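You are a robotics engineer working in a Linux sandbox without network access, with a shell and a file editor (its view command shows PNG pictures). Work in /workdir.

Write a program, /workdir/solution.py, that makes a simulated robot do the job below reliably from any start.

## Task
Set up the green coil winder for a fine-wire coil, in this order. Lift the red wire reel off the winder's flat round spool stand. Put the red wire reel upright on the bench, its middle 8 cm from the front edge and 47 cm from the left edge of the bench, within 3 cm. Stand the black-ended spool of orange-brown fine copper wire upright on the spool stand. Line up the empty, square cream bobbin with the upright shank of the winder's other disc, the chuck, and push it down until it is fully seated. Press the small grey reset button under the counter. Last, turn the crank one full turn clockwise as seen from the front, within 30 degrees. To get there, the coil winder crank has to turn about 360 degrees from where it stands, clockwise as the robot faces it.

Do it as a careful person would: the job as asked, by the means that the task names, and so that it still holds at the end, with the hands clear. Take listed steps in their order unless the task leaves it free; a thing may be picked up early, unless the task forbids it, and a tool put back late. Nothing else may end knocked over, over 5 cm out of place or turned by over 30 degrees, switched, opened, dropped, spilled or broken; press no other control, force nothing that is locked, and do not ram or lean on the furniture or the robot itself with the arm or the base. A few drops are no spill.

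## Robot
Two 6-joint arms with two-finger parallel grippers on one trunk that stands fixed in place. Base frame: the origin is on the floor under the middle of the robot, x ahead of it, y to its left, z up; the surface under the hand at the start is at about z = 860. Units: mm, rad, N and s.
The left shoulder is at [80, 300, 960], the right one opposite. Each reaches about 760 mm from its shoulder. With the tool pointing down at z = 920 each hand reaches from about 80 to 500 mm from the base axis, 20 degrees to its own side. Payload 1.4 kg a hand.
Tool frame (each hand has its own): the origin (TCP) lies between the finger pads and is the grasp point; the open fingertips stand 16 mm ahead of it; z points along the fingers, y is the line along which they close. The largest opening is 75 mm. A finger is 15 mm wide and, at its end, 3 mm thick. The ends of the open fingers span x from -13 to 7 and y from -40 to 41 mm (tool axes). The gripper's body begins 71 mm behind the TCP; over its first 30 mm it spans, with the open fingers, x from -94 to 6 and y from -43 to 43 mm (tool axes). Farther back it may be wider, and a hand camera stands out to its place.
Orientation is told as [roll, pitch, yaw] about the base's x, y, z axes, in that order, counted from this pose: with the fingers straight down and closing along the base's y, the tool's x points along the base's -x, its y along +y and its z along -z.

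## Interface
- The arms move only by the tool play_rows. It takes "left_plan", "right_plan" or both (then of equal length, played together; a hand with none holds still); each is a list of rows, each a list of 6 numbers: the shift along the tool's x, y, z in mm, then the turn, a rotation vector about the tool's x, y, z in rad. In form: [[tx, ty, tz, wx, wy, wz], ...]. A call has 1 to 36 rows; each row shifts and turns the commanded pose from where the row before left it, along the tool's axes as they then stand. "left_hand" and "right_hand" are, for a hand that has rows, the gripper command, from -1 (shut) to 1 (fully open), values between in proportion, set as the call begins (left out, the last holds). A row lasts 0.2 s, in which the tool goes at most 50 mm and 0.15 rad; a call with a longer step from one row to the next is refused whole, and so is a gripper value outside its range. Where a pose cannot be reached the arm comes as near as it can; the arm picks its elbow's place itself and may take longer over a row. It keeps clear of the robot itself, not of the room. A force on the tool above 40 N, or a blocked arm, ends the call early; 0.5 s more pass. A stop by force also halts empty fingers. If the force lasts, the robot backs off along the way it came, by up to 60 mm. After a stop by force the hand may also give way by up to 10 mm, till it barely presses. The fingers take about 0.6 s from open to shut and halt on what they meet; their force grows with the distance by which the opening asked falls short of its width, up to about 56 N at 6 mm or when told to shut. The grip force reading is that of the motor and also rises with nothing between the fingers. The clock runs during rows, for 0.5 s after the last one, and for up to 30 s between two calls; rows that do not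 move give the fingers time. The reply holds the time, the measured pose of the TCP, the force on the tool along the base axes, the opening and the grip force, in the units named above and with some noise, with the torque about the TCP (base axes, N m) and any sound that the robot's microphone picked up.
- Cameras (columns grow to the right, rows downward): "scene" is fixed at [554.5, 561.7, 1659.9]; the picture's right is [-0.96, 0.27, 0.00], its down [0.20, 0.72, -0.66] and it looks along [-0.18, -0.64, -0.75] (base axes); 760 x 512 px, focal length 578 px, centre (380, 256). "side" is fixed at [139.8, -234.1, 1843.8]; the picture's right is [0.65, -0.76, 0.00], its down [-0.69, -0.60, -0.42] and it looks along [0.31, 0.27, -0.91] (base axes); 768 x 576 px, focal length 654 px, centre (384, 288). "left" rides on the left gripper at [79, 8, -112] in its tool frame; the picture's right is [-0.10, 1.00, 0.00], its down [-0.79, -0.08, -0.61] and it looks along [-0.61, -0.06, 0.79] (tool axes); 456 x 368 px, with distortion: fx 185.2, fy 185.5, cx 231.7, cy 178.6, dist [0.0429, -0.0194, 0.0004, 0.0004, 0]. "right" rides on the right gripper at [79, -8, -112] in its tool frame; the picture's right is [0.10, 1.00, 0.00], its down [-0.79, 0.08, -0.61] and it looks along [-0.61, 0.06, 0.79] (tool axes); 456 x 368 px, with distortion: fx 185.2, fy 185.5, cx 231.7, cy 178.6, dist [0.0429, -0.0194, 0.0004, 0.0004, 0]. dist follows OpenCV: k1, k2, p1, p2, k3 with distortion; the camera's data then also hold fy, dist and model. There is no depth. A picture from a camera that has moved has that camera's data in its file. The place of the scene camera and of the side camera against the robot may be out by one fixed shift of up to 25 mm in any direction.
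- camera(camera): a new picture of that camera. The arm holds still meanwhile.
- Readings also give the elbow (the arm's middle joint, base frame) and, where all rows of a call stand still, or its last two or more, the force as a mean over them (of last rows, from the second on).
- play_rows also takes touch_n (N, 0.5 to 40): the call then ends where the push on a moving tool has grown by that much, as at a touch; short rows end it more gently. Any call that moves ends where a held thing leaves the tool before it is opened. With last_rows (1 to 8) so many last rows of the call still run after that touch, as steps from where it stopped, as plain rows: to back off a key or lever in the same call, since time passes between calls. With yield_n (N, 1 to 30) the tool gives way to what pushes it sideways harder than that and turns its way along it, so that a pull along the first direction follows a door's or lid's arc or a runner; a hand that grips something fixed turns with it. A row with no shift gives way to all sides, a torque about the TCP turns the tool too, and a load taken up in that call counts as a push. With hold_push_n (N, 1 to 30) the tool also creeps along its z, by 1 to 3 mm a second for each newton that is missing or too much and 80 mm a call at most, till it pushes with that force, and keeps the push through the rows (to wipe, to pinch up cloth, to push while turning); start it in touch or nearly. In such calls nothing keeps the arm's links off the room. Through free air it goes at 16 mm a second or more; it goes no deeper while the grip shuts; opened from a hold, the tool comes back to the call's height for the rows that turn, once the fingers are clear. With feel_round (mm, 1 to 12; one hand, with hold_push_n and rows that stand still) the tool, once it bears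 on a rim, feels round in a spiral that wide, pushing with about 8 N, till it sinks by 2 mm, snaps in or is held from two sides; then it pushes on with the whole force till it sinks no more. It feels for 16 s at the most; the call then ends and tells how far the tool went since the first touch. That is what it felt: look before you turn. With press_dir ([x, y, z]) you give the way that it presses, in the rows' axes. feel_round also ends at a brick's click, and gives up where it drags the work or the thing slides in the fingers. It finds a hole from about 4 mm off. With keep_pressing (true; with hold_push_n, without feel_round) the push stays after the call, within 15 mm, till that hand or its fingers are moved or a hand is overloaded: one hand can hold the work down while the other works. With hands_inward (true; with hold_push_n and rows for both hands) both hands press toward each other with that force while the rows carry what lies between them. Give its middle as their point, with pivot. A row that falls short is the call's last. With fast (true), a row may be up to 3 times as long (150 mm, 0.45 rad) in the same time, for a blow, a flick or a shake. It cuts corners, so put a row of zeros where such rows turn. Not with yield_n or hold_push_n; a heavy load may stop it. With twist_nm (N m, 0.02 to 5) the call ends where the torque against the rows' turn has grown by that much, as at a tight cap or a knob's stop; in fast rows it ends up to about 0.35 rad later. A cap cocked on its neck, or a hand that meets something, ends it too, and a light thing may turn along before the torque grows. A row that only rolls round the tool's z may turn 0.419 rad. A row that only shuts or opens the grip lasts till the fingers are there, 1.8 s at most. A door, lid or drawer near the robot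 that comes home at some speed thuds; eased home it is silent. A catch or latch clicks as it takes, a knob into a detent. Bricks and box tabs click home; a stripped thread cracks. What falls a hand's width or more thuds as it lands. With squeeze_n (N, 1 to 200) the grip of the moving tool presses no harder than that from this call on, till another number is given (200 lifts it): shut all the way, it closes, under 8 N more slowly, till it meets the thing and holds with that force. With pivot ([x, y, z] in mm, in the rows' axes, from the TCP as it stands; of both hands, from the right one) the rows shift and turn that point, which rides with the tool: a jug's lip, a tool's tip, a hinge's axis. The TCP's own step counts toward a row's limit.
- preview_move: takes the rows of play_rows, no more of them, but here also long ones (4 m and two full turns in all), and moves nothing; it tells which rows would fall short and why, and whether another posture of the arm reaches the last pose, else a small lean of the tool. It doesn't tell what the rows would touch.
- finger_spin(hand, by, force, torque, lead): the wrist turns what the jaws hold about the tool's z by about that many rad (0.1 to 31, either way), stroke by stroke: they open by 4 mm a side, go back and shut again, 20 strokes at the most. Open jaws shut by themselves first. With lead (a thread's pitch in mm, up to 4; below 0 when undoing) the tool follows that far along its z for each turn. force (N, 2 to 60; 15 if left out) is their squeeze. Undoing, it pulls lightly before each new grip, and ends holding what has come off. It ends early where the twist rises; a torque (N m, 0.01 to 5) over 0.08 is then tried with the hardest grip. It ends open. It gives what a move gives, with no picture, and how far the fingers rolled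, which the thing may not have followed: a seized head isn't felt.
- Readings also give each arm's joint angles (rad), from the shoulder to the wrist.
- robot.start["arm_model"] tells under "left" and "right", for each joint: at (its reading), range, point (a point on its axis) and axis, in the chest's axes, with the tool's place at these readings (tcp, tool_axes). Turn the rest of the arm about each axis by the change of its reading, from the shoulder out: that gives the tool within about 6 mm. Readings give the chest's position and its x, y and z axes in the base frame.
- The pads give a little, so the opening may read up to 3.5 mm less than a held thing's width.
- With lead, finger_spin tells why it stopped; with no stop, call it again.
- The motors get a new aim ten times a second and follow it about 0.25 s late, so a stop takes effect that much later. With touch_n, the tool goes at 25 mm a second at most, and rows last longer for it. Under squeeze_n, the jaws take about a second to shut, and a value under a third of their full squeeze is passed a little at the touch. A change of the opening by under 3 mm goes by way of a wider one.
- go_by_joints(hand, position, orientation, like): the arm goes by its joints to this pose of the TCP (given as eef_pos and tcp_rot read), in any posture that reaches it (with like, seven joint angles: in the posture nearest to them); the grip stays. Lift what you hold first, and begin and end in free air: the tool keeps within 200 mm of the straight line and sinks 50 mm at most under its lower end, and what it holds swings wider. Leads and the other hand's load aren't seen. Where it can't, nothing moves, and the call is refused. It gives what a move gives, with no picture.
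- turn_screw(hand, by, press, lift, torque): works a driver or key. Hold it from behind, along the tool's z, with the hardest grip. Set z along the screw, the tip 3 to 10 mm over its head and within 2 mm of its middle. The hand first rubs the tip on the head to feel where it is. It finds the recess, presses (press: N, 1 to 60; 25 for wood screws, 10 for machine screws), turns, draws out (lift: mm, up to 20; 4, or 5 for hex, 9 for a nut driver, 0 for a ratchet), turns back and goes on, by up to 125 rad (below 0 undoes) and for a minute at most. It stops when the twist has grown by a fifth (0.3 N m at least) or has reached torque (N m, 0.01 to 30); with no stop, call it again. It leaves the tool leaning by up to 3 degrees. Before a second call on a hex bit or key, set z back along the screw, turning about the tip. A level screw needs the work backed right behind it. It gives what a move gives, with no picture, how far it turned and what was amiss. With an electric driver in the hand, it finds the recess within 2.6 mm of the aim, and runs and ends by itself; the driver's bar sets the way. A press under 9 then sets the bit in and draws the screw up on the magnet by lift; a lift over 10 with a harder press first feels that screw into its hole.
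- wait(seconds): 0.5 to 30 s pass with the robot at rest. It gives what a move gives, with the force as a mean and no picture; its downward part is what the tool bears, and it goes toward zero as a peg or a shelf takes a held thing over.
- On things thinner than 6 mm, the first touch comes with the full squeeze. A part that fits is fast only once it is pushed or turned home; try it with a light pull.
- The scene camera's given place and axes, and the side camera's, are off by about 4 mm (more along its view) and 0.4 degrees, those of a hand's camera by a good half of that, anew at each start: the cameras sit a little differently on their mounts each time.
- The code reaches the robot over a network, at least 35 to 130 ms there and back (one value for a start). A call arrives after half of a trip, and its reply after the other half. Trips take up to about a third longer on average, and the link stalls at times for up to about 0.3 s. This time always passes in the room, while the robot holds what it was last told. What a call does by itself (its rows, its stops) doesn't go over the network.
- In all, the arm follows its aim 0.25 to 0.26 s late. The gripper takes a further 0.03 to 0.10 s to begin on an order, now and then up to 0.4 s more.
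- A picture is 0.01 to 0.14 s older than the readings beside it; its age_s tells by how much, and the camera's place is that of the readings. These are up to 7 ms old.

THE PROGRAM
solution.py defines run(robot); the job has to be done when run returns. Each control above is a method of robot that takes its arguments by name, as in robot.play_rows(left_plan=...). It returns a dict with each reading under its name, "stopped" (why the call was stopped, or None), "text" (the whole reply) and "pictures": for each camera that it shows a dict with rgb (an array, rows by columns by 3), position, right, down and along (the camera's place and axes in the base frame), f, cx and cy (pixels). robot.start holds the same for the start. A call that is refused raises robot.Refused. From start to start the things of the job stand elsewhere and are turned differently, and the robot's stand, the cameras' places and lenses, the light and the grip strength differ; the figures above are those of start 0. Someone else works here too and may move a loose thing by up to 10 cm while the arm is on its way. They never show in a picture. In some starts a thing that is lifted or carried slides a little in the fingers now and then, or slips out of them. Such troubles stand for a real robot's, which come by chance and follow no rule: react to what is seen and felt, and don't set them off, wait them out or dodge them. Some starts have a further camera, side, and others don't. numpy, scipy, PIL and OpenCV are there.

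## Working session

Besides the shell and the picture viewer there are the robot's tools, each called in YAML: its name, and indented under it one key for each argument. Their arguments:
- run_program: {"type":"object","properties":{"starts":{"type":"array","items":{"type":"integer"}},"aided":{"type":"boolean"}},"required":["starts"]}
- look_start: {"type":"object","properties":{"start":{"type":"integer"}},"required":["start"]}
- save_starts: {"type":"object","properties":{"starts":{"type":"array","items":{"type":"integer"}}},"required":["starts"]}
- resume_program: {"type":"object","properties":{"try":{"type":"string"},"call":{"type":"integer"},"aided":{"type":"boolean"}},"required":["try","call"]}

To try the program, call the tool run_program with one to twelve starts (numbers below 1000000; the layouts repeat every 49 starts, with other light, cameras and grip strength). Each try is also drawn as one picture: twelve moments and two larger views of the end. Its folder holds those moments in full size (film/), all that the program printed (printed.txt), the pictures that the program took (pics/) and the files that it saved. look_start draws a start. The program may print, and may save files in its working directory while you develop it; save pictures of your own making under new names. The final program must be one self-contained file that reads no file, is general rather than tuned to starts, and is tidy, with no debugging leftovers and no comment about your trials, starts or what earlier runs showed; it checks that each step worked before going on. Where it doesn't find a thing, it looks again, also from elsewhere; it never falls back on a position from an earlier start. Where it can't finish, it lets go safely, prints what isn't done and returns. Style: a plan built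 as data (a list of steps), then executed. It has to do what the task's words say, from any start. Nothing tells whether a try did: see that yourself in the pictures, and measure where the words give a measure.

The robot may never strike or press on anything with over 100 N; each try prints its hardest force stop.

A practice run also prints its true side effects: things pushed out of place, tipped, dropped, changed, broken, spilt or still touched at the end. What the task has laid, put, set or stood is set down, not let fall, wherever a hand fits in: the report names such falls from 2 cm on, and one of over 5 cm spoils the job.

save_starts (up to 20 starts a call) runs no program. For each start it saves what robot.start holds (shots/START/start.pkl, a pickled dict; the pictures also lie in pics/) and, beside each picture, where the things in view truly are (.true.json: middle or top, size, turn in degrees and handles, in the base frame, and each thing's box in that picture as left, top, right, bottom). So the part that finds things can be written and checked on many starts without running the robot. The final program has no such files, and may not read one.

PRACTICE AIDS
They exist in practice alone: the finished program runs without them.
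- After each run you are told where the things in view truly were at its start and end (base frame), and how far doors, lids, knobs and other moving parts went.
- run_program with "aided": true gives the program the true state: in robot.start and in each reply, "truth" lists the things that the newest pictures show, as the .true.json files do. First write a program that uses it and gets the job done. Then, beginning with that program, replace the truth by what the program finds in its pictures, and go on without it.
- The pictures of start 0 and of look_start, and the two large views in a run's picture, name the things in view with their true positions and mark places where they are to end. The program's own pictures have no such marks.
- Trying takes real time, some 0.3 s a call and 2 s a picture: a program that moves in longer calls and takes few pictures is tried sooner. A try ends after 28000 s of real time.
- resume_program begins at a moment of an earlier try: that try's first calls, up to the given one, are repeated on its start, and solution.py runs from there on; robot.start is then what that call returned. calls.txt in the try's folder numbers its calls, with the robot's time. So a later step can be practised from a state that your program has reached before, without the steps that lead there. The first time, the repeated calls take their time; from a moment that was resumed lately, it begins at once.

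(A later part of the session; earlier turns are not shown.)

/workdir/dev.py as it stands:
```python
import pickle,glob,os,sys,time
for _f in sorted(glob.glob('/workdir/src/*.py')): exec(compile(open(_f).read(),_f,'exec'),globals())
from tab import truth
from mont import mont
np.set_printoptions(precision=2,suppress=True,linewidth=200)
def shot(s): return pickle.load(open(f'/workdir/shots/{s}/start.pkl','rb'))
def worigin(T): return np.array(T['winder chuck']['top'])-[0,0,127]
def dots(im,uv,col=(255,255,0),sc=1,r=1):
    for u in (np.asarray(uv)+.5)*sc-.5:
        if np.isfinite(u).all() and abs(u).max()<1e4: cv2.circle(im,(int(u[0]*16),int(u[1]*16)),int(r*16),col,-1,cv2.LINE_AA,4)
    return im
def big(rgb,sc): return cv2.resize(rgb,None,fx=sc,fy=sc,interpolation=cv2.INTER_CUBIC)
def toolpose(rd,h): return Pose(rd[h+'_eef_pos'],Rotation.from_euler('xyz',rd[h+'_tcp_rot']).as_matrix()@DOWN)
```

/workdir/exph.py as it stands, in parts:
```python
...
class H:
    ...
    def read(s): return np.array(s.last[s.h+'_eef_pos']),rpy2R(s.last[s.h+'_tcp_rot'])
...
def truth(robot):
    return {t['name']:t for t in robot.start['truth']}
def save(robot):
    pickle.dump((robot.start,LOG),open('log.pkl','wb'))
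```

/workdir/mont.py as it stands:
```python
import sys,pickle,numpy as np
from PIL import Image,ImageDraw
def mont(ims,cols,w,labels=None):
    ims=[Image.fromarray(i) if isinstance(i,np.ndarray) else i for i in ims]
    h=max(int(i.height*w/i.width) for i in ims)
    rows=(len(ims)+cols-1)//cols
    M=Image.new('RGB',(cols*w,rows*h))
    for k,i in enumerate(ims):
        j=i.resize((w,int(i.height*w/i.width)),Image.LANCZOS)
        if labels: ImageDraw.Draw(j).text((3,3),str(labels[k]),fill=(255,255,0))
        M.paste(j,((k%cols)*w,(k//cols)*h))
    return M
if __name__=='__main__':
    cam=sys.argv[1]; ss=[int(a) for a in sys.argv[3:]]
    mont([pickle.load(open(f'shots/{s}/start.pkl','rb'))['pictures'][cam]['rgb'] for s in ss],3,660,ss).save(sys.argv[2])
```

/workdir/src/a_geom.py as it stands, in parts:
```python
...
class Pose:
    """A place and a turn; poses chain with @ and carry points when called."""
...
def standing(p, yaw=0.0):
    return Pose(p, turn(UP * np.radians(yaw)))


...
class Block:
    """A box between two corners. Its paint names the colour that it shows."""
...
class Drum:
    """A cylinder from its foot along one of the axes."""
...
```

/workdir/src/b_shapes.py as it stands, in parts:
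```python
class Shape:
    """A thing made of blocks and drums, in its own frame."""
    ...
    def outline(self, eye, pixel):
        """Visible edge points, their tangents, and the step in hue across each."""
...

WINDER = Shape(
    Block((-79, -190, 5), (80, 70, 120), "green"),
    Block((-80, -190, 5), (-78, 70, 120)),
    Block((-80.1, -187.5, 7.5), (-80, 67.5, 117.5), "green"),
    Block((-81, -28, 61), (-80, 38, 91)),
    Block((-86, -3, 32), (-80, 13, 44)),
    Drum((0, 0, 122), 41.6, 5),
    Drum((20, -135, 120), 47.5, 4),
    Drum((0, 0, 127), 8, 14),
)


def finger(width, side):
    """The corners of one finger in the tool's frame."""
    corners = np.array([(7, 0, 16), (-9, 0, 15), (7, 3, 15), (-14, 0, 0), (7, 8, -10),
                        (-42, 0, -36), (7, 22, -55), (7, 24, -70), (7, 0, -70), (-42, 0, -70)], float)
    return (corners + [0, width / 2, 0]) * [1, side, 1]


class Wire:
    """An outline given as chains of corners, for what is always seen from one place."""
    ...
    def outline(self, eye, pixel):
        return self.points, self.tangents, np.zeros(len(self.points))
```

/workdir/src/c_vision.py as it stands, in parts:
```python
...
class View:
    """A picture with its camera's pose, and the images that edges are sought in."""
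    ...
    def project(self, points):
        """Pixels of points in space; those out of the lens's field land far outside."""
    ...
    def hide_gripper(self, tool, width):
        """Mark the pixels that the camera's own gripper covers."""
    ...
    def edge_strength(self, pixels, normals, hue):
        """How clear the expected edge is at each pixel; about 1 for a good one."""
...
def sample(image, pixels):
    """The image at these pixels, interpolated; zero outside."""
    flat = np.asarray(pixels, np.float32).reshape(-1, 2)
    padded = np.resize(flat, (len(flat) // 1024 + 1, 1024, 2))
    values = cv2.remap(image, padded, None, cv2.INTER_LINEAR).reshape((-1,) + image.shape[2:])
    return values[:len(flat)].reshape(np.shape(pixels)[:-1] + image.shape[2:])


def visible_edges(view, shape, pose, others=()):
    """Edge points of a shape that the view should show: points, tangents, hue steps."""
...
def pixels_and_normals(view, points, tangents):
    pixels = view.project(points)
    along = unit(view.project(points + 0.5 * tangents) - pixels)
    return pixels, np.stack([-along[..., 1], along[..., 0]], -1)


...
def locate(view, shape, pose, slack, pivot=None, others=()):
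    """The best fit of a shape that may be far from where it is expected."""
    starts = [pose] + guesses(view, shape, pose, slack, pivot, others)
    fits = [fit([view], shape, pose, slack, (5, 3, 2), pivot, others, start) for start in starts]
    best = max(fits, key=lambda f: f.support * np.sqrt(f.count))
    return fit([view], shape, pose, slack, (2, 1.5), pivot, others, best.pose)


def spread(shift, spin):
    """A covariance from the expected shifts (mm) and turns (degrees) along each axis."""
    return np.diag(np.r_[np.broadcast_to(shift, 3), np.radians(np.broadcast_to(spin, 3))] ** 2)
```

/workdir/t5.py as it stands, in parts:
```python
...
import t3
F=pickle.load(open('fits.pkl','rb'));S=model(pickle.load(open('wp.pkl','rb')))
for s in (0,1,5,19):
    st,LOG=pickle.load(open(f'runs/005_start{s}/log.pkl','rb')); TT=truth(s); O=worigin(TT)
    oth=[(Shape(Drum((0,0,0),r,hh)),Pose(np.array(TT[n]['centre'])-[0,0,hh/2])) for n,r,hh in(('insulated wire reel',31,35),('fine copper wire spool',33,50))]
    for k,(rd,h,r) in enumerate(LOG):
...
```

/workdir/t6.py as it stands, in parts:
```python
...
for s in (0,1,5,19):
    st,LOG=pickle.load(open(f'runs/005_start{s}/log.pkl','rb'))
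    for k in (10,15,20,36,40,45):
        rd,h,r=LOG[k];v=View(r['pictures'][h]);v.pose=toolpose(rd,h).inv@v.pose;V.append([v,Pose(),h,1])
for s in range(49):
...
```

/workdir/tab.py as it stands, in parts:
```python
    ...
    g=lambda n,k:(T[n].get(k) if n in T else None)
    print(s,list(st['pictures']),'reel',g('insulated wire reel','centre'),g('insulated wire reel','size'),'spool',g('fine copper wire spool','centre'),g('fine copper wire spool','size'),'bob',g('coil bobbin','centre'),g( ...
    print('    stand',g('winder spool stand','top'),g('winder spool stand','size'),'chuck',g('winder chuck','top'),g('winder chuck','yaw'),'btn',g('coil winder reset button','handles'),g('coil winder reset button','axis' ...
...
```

View /workdir/v/m1.png

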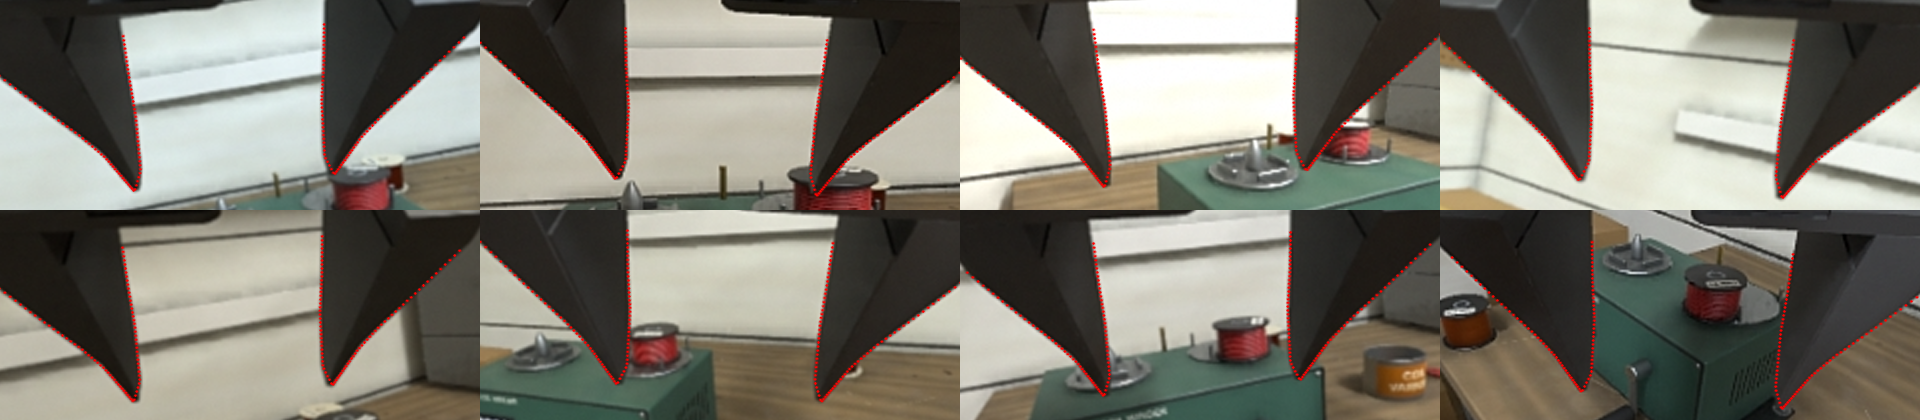

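```bash
cd /workdir; python3 - <<'E'
s=open('src/b_shapes.py').read()
a=s.index('WINDER = Shape(');b=s.index('def finger(')
s=s[:a]+'''WINDER = Shape(
    Block((-79, -189.5, 6.5), (80.3, 69.3, 119.5), "green"),
    Block((-80.2, -189.8, 6.2), (-79.8, 70, 120.3)),
    Block((-80.3, -185.9, 8), (-80.2, 66.3, 116.3), "green"),
    Block((-80.8, -27.3, 60.3), (-80, 38, 91.4)),
    Block((-86, -3, 33), (-80, 13, 43)),
    Drum((0, 0, 121.2), 42, 5.8),
    Drum((0, 0, 127), 7.3, 15),
    *[Block((s * 28, -15.3, 127), (s * 30.6, 15.3, 134)) for s in (-1, 1)],
    *[Block((-15.3, s * 28, 127), (15.3, s * 30.6, 134)) for s in (-1, 1)],
    Drum((20, -135, 121), 47.4, 3),
    *[Drum((20 + a * 33.3, -135 + b * 33.3, 124), 2.1, 16) for a in (-1, 1) for b in (-1, 1)],
    Drum((71, -70, 120), 2.8, 30),
    Drum((-80, -120, 75), 8.6, -22.6, axis=0),
)


'''+s[b:]
s+='''

FINGER_EDGE = [(6.5, 22.9, -50), (6.5, 16.9, -35), (6.5, 10.3, -20), (6.5, 6.3, -8), (6.5, 1.9, 15.5),
               (-2.3, 0, 15), (-19, 0, 0), (-26.5, 0, -14), (-35.5, 0, -26)]
OPEN_FINGERS = Wire(*[[(x, side * (37.5 + y), z) for x, y, z in FINGER_EDGE] for side in (-1, 1)])
'''
open('src/b_shapes.py','w').write(s)
E
cat > t7.py <<'E'
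from dev import *
F=pickle.load(open('fits.pkl','rb'))
V=[]
for s in (0,1,5,19):
    st,LOG=pickle.load(open(f'runs/005_start{s}/log.pkl','rb')); TT=truth(s); O=worigin(TT)
    for k,(rd,h,r) in enumerate(LOG):
        v=View(r['pictures'][h]); T=toolpose(rd,h); v.hide_gripper(T,rd[h+'_width'])
        v.pose=Pose(-O)@Pose(*F[s,k]['true'])@T.inv@v.pose; V.append((v,TT,O))
def reel(p,paint): R,t,r,H=p; return Shape(Drum((0,0,t),r,H-2*t,paint),Drum((0,0,0),R,t),Drum((0,0,H-t),R,t))
def bob(p):
    a,t,c,b,H=p
    return Shape(Block((-c,-c,t),(c,c,H-t)),Block((-a,-a,0),(a,a,t)),Block((-a,-a,H-t),(a,a,H)),Block((-b,-b,H),(b,b,H+.05)))
ims=[]
for n,mk,p,hh in(('insulated wire reel',lambda p:reel(p,'red'),[30,2.5,26,35],35),('fine copper wire spool',lambda p:reel(p,'orange'),[32,2.5,28,50],50),('coil bobbin',bob,[25,2.5,13,9,45],45)):
    p=np.array(p,float);E=[]
    for v,TT,O in V:
        c=np.array(TT[n]['centre'])-O; c[2]=124 if c[2]>100 else 0;P=standing(c,TT[n]['yaw'])
        k=len(visible_edges(v,mk(p),P,[(WINDER,Pose())])[0])/len(mk(p).outline(P.inv(v.pose.p),1/185)[0])
        if k>.9: E.append([v,P,P,np.linalg.norm(v.pose.p-c)])
    E=sorted(E,key=lambda e:e[3])[:40];SL=spread([3,3,1],[.3,.3,3])
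    for it in range(3):
        sup=[]
        for e in E: f=fit([e[0]],mk(p),e[1],SL,(3,2,1.5),None,[(WINDER,Pose())],e[2]);e[2]=f.pose;sup.append(f.support)
        def score(p):
            t=0;S=mk(p)
            for e in E:
                P,T,H=visible_edges(e[0],S,e[2]);px,nn=pixels_and_normals(e[0],P,T);t+=np.sqrt(e[0].edge_strength(px,nn,H)).mean()
            return t
        for i in range(len(p)):
            c=p[i]+np.linspace(-1.5,1.5,7)/(1+it);p[i]=c[np.argmax([score(np.r_[p[:i],x,p[i+1:]]) for x in c])]
    err=np.array([e[1].gap(e[2]) for e in E]);err[:,3:]*=57.3
    print(n,len(E),[int(E[0][3]),int(E[-1][3])],p,np.mean(sup),err.mean(0),err.std(0))
    for e in (E[0],E[4],E[9],E[19]):
        v=e[0];P,T,H=visible_edges(v,mk(p),e[2]);B=big(v.rgb.astype(np.uint8),5);dots(B,v.project(P[H!=0]),sc=5);dots(B,v.project(P[H==0]),(255,0,255),sc=5)
        u=(v.project(e[2].p+[0,0,20])*5).astype(int);B=np.pad(B,((200,200),(240,240),(0,0)));ims.append(B[u[1]:u[1]+400,u[0]:u[0]+480][::-1,::-1].copy())
mont(ims,4,480).save('v/m1.png')
E
python3 t7.py
```

```text
insulated wire reel 40 [233, 335] [29.33  2.17 24.75 34.58] 0.6718632542614179 [ 1.45 -0.05  0.48 -0.01 -0.   -0.  ] [0.67 0.6  0.29 0.02 0.05 0.  ]
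fine copper wire spool 40 [276, 375] [32.    0.92 26.5  48.  ] 0.8025080242164373 [ 1.42  0.02 -0.08  0.03 -0.02 -0.01] [0.58 1.11 0.2  0.04 0.05 0.01]
coil bobbin 40 [316, 423] [25.5   1.83 12.75  8.75 44.33] 0.8230732366433038 [ 1.83  1.14  0.45  0.04 -0.   -0.25] [0.68 0.56 0.19 0.03 0.02 0.33]
```

View /workdir/v/m1.png

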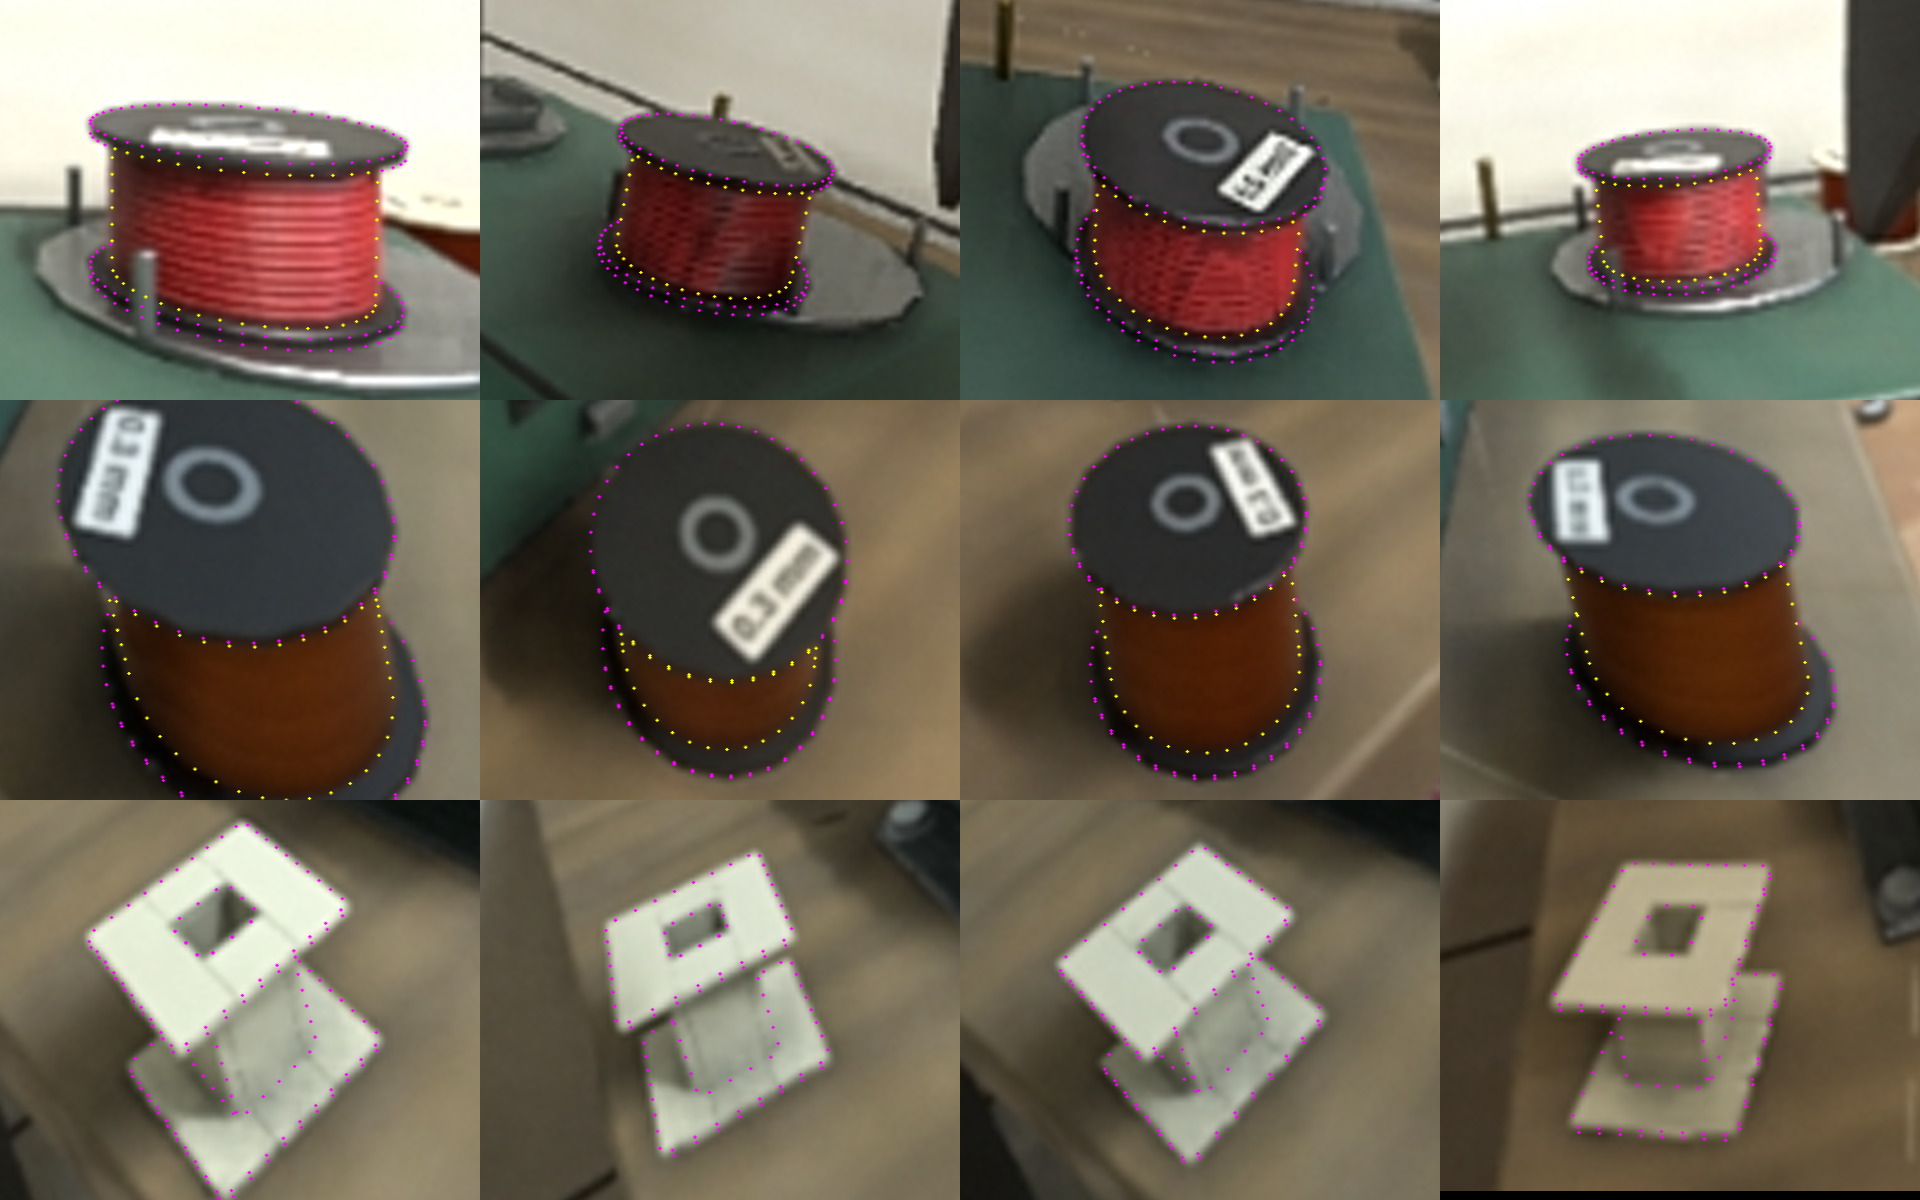

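```bash
cd /workdir
python3 - <<'E'
from dev import *
ims=[]
for s,c,h in((4,'side','right'),(6,'side','left'),(3,'side','left'),(1,'side','left')):
    st=shot(s);v=View(st['pictures'][c]);O=worigin(truth(s))
    f=locate(v,WINDER,Pose(O),spread(15,.4));v.pose=Pose(O)@f.pose.inv@v.pose;T=toolpose(st,h);print(f.support,f.pose.p-O)
    A,B=np.meshgrid(np.arange(-160,140,.625),np.arange(-260,40,.625));X=T(np.stack([A,0*A+(8 if h=='left' else -8),B],-1))
    im=sample(v.rgb,v.project(X));im=(255*(im/255)**.6).astype(np.uint8)
    for a in range(-160,140,20):
        for b in range(-260,40,20): cv2.circle(im,(int((a+160)*1.6),int((b+260)*1.6)),1,(255,255,0),-1)
    cv2.circle(im,(int(160*1.6),int(260*1.6)),3,(255,0,0),-1);cv2.circle(im,(int(239*1.6),int(148*1.6)),3,(255,0,0),-1)
    ims.append(im)
for s,c in((4,'scene'),(5,'scene'),(7,'scene'),(0,'side')):
    st=shot(s);v=View(st['pictures'][c]);O=worigin(truth(s))
    f=locate(v,WINDER,Pose(O),spread(15,.4));v.pose=f.pose.inv@v.pose
    A,B=np.meshgrid(np.arange(-400,560,2.),np.arange(960,0,-2.));im=sample(v.rgb,v.project(np.stack([A,B,0*A],-1))).astype(np.uint8)
    for a in range(0,480,50):
        for b in range(30,480,50): cv2.circle(im,(a,b),1,(255,255,0),-1)
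    print(v.pose.p);ims.append(im)
mont(ims,4,480).save('v/m1.png')
E
```

```text
0.5766797217858294 [-10.51   8.15  11.39]
0.6429886945878515 [10.92 -0.65 10.72]
0.6581219449346978 [ 1.84  3.58 13.1 ]
0.7376478526798834 [-1.58 -2.24  4.31]
[-116.01 -939.66 1057.34]
[-513.6  -610.9   838.08]
[-230.41 -646.18  799.17]
[-462.74 -276.64  971.35]
```

View /workdir/v/m1.png

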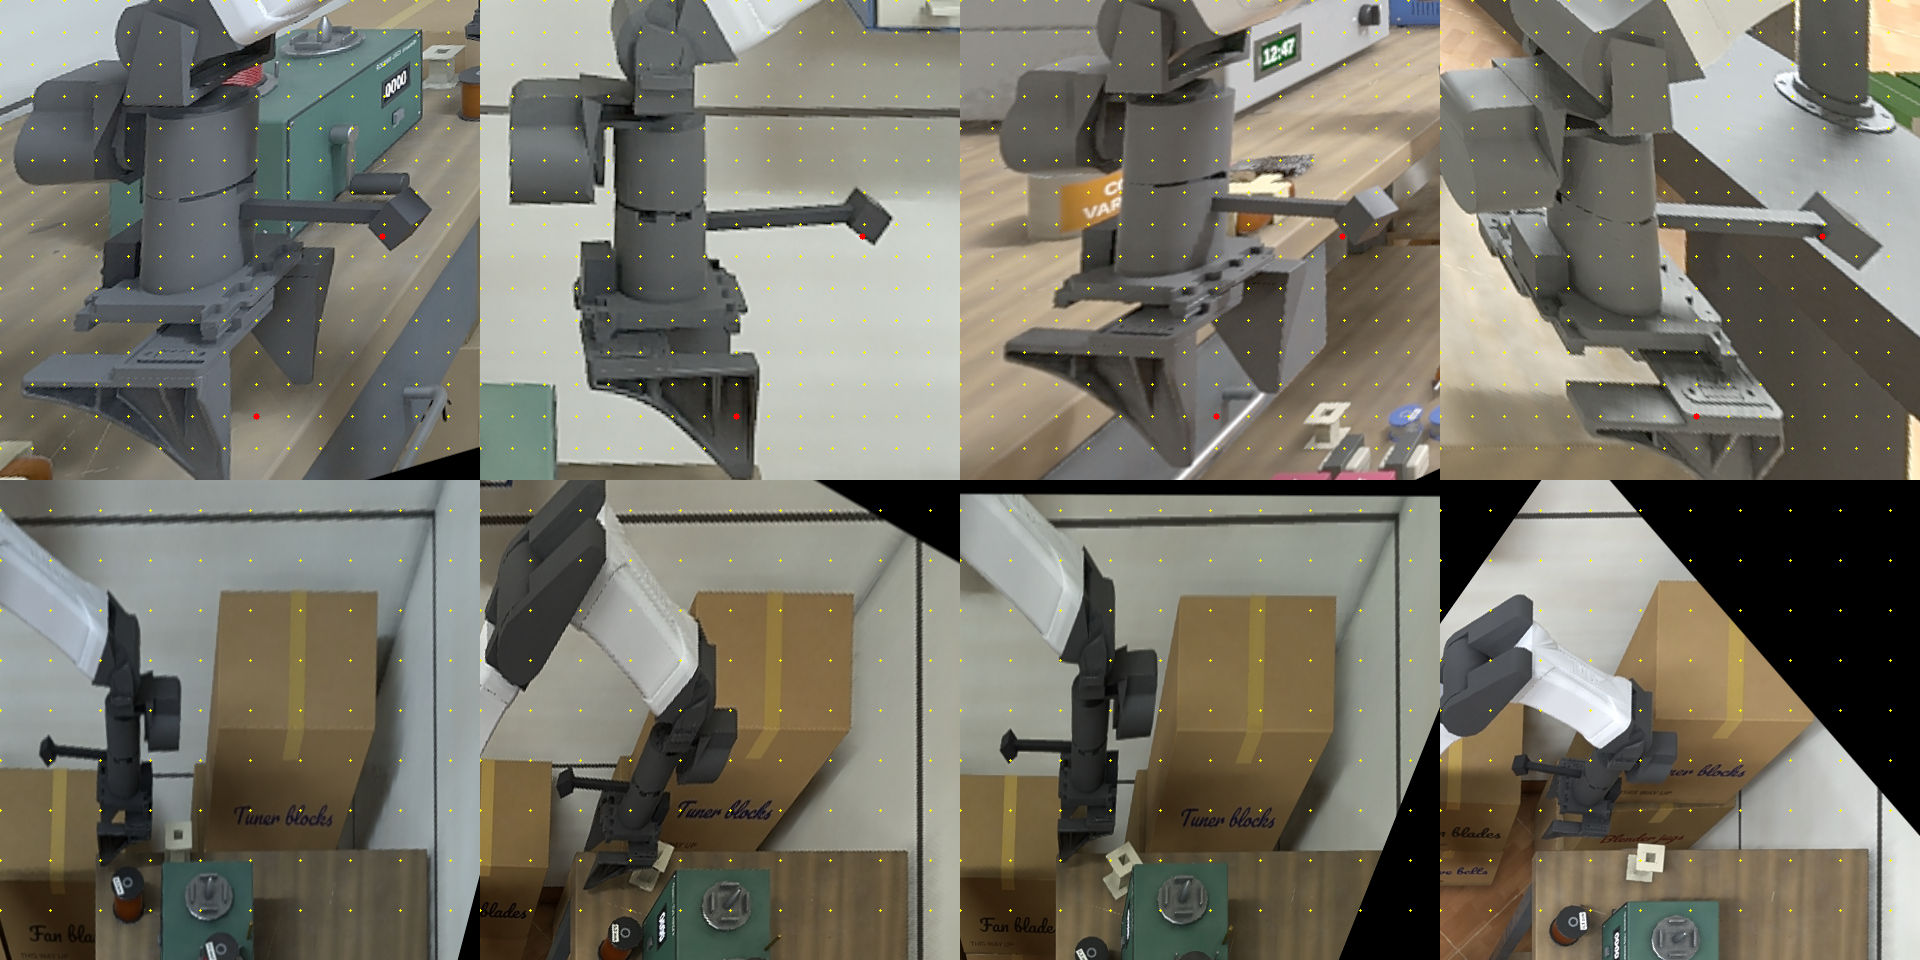

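```bash
cd /workdir; ls; cat dev.py; cat src/a_geom.py src/b_shapes.py
```

```text
dev.py
e1.py
e2.py
exph.py
fits.pkl
kin.py
mont.py
pics
runs
shots
solution.py
src
start0
t1.py
t2.py
t3.py
t4.py
t5.py
t6.py
t7.py
tab.py
v
vis.py
wp.pkl
import pickle,glob,os,sys,time
for _f in sorted(glob.glob('/workdir/src/*.py')): exec(compile(open(_f).read(),_f,'exec'),globals())
from tab import truth
from mont import mont
np.set_printoptions(precision=2,suppress=True,linewidth=200)
def shot(s): return pickle.load(open(f'/workdir/shots/{s}/start.pkl','rb'))
def worigin(T): return np.array(T['winder chuck']['top'])-[0,0,127]
def dots(im,uv,col=(255,255,0),sc=1,r=1):
    for u in (np.asarray(uv)+.5)*sc-.5:
        if np.isfinite(u).all() and abs(u).max()<1e4: cv2.circle(im,(int(u[0]*16),int(u[1]*16)),int(r*16),col,-1,cv2.LINE_AA,4)
    return im
def big(rgb,sc): return cv2.resize(rgb,None,fx=sc,fy=sc,interpolation=cv2.INTER_CUBIC)
def toolpose(rd,h): return Pose(rd[h+'_eef_pos'],Rotation.from_euler('xyz',rd[h+'_tcp_rot']).as_matrix()@DOWN)
import itertools
from dataclasses import dataclass, field

import cv2
import numpy as np
from scipy.spatial.transform import Rotation

UP = np.array([0.0, 0.0, 1.0])
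DOWN = np.diag([-1.0, 1.0, -1.0])


# ---------------------------------------------------------------- geometry

def unit(v):
    v = np.asarray(v, float)
    return v / np.maximum(np.linalg.norm(v, axis=-1, keepdims=True), 1e-9)


def turn(vector):
    return cv2.Rodrigues(np.asarray(vector, float))[0]


def turn_of(matrix):
    return Rotation.from_matrix(matrix).as_rotvec()


def nearest_rotation(matrix):
    u, _, v = np.linalg.svd(matrix)
    return u @ v


class Pose:
    """A place and a turn; poses chain with @ and carry points when called."""

    def __init__(self, p=(0, 0, 0), R=np.eye(3)):
        self.p, self.R = np.array(p, float), np.array(R, float)

    def __matmul__(self, other):
        return Pose(self(other.p), self.R @ other.R)

    def __call__(self, points):
        return np.asarray(points, float) @ self.R.T + self.p

    @property
    def inv(self):
        return Pose(-self.p @ self.R, self.R.T)

    def moved(self, shift, spin=(0, 0, 0)):
        """Shifted, and turned about its own origin, along the outer axes."""
        return Pose(self.p + shift, turn(spin) @ self.R)

    def gap(self, other):
        """The shift and turn that lead from this pose to the other."""
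        return np.r_[other.p - self.p, turn_of(other.R @ self.R.T)]

    @property
    def yaw(self):
        return np.degrees(np.arctan2(self.R[1, 0] - self.R[0, 1], self.R[0, 0] + self.R[1, 1]))

    @property
    def lean(self):
        return np.degrees(np.arccos(np.clip(self.R[2, 2], -1, 1)))


def standing(p, yaw=0.0):
    return Pose(p, turn(UP * np.radians(yaw)))


def aimed(p, heading, tilt):
    """A tool pose: fingers tilted forward from straight down, toward a heading (degrees)."""
    return Pose(p, turn(UP * np.radians(heading)) @ turn([0, -np.radians(tilt), 0]) @ DOWN)


class Block:
    """A box between two corners. Its paint names the colour that it shows."""

    def __init__(self, low, high, paint=None):
        self.mid, self.half = np.add(low, high) / 2, np.abs(np.subtract(high, low)) / 2
        self.paint = paint

    def distance(self, points):
        d = np.abs(points - self.mid) - self.half
        return np.linalg.norm(np.maximum(d, 0), axis=-1) + np.minimum(d.max(-1), 0)

    def hit(self, eye, rays):
        rays = np.where(np.abs(rays) < 1e-9, 1e-9, rays)
        a, b = (self.mid - self.half - eye) / rays, (self.mid + self.half - eye) / rays
        enter, leave = np.minimum(a, b).max(-1), np.maximum(a, b).min(-1)
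        return np.where((enter < leave) & (enter > 0), enter, np.inf)

    def edges(self, eye, step):
        axes = np.eye(3)
        for k in range(3):
            i, j = (k + 1) % 3, (k + 2) % 3
            along = spaced(self.half[k], step)[:, None] * axes[k]
            for a, b in itertools.product((-1, 1), repeat=2):
                at = self.mid + a * self.half[i] * axes[i] + b * self.half[j] * axes[j]
                if a * (eye - at)[i] > 0 or b * (eye - at)[j] > 0:
                    yield at + along, np.tile(axes[k], (len(along), 1))


class Drum:
    """A cylinder from its foot along one of the axes."""

    def __init__(self, foot, radius, length, paint=None, axis=2):
        self.axis = np.eye(3)[axis]
        self.across = np.delete(np.eye(3), axis, 0)
        self.mid = np.add(foot, self.axis * length / 2)
        self.radius, self.half, self.paint = radius, abs(length) / 2, paint

    def distance(self, points):
        q = points - self.mid
        a = np.linalg.norm(q @ self.across.T, axis=-1) - self.radius
        b = np.abs(q @ self.axis) - self.half
        return np.hypot(np.maximum(a, 0), np.maximum(b, 0)) + np.minimum(np.maximum(a, b), 0)

    def hit(self, eye, rays):
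        o, d = self.across @ (eye - self.mid), rays @ self.across.T
        a, b = np.maximum((d * d).sum(-1), 1e-12), d @ o
        root = np.sqrt(np.maximum(b * b - a * (o @ o - self.radius ** 2), 0))
        rise, level = rays @ self.axis, (eye - self.mid) @ self.axis
        rise = np.where(np.abs(rise) < 1e-9, 1e-9, rise)
        low, high = (-self.half - level) / rise, (self.half - level) / rise
        enter = np.maximum((-b - root) / a, np.minimum(low, high))
        leave = np.minimum((-b + root) / a, np.maximum(low, high))
        return np.where((enter < leave) & (enter > 0), enter, np.inf)

    def edges(self, eye, step):
        angle = spaced(np.pi, step / self.radius)
        out = np.c_[np.cos(angle), np.sin(angle)] @ self.across
        for end in (-1, 1):
            rim = self.mid + end * self.half * self.axis + self.radius * out
            seen = (((eye - rim) * out).sum(-1) > 0) | (end * (eye - rim) @ self.axis > 0)
            yield rim[seen], np.cross(self.axis, out)[seen]
        o = self.across @ (eye - self.mid)
        if np.linalg.norm(o) > self.radius:
            along = spaced(self.half, step)[:, None] * self.axis
            for side in (-1, 1):
                a = np.arctan2(o[1], o[0]) + side * np.arccos(self.radius / np.linalg.norm(o))
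                at = self.mid + self.radius * np.array([np.cos(a), np.sin(a)]) @ self.across
                yield at + along, np.tile(self.axis, (len(along), 1))


def spaced(half, step):
    count = int(2 * half / step)
    return (np.arange(count) + 0.5 - count / 2) * 2 * half / max(count, 1)


class Shape:
    """A thing made of blocks and drums, in its own frame."""

    def __init__(self, *parts):
        self.parts = parts
        self.hues = np.array([HUES.get(part.paint, 0) for part in parts] + [0])

    def distance(self, points):
        return np.min([part.distance(points) for part in self.parts], axis=0)

    def hit(self, eye, rays):
        """How far each ray goes, and the part that it meets (-1 for none)."""
        far = np.array([part.hit(eye, rays) for part in self.parts])
        return far.min(0), np.where(np.isfinite(far.min(0)), far.argmin(0), -1)

    def outline(self, eye, pixel):
        """Visible edge points, their tangents, and the step in hue across each."""
        step = max(3 * pixel * np.linalg.norm(eye - self.parts[0].mid), 1.5)
        found = [edge for part in self.parts for edge in part.edges(eye, step)]
        points, tangents = (np.concatenate(x) for x in zip(*found))
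        rays = unit(points - eye)
        across = 0.3 * pixel * unit(np.cross(rays, tangents))
        depth = np.linalg.norm(points - eye, axis=1)
        seen = self.hit(eye, rays)[0] > depth - 0.3
        (_, before), (_, after) = self.hit(eye, rays - across), self.hit(eye, rays + across)
        hue = np.sign(self.hues[after] - self.hues[before])
        return points[seen], tangents[seen], hue[seen]


# ---------------------------------------------------------------- the things
# The winder's frame has its origin on the bench under the chuck, x away from
# the robot and z up. A loose thing's origin is the middle of its underside.

HUES = {"green": 1, "red": -1, "orange": -1}
CHUCK = np.array([0.0, 0.0, 127.0])
STAND = np.array([20.0, -135.0, 124.0])
BUTTON = np.array([-86.0, 5.0, 38.0])
CRANK_AXLE = np.array([-130.0, -120.0, 75.0])
CRANK_RADIUS = 50.0

WINDER = Shape(
    Block((-79, -189.5, 6.5), (80.3, 69.3, 119.5), "green"),
    Block((-80.2, -189.8, 6.2), (-79.8, 70, 120.3)),
    Block((-80.3, -185.9, 8), (-80.2, 66.3, 116.3), "green"),
    Block((-80.8, -27.3, 60.3), (-80, 38, 91.4)),
    Block((-86, -3, 33), (-80, 13, 43)),
    Drum((0, 0, 121.2), 42, 5.8),
    Drum((0, 0, 127), 7.3, 15),
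    *[Block((s * 28, -15.3, 127), (s * 30.6, 15.3, 134)) for s in (-1, 1)],
    *[Block((-15.3, s * 28, 127), (15.3, s * 30.6, 134)) for s in (-1, 1)],
    Drum((20, -135, 121), 47.4, 3),
    *[Drum((20 + a * 33.3, -135 + b * 33.3, 124), 2.1, 16) for a in (-1, 1) for b in (-1, 1)],
    Drum((71, -70, 120), 2.8, 30),
    Drum((-80, -120, 75), 8.6, -22.6, axis=0),
)


def finger(width, side):
    """The corners of one finger in the tool's frame."""
    corners = np.array([(7, 0, 16), (-9, 0, 15), (7, 3, 15), (-14, 0, 0), (7, 8, -10),
                        (-42, 0, -36), (7, 22, -55), (7, 24, -70), (7, 0, -70), (-42, 0, -70)], float)
    return (corners + [0, width / 2, 0]) * [1, side, 1]


class Wire:
    """An outline given as chains of corners, for what is always seen from one place."""

    hues = np.zeros(1)

    def __init__(self, *chains):
        pieces = [(np.array(a), np.subtract(b, a)) for chain in chains for a, b in zip(chain, chain[1:])]
        runs = [(a + d / 2 + spaced(np.linalg.norm(d) / 2, 1.5)[:, None] * unit(d), unit(d)) for a, d in pieces]
        self.points = np.concatenate([points for points, _ in runs])
        self.tangents = np.concatenate([np.tile(d, (len(points), 1)) for points, d in runs])

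    def outline(self, eye, pixel):
        return self.points, self.tangents, np.zeros(len(self.points))


FINGER_EDGE = [(6.5, 22.9, -50), (6.5, 16.9, -35), (6.5, 10.3, -20), (6.5, 6.3, -8), (6.5, 1.9, 15.5),
               (-2.3, 0, 15), (-19, 0, 0), (-26.5, 0, -14), (-35.5, 0, -26)]
OPEN_FINGERS = Wire(*[[(x, side * (37.5 + y), z) for x, y, z in FINGER_EDGE] for side in (-1, 1)])
```

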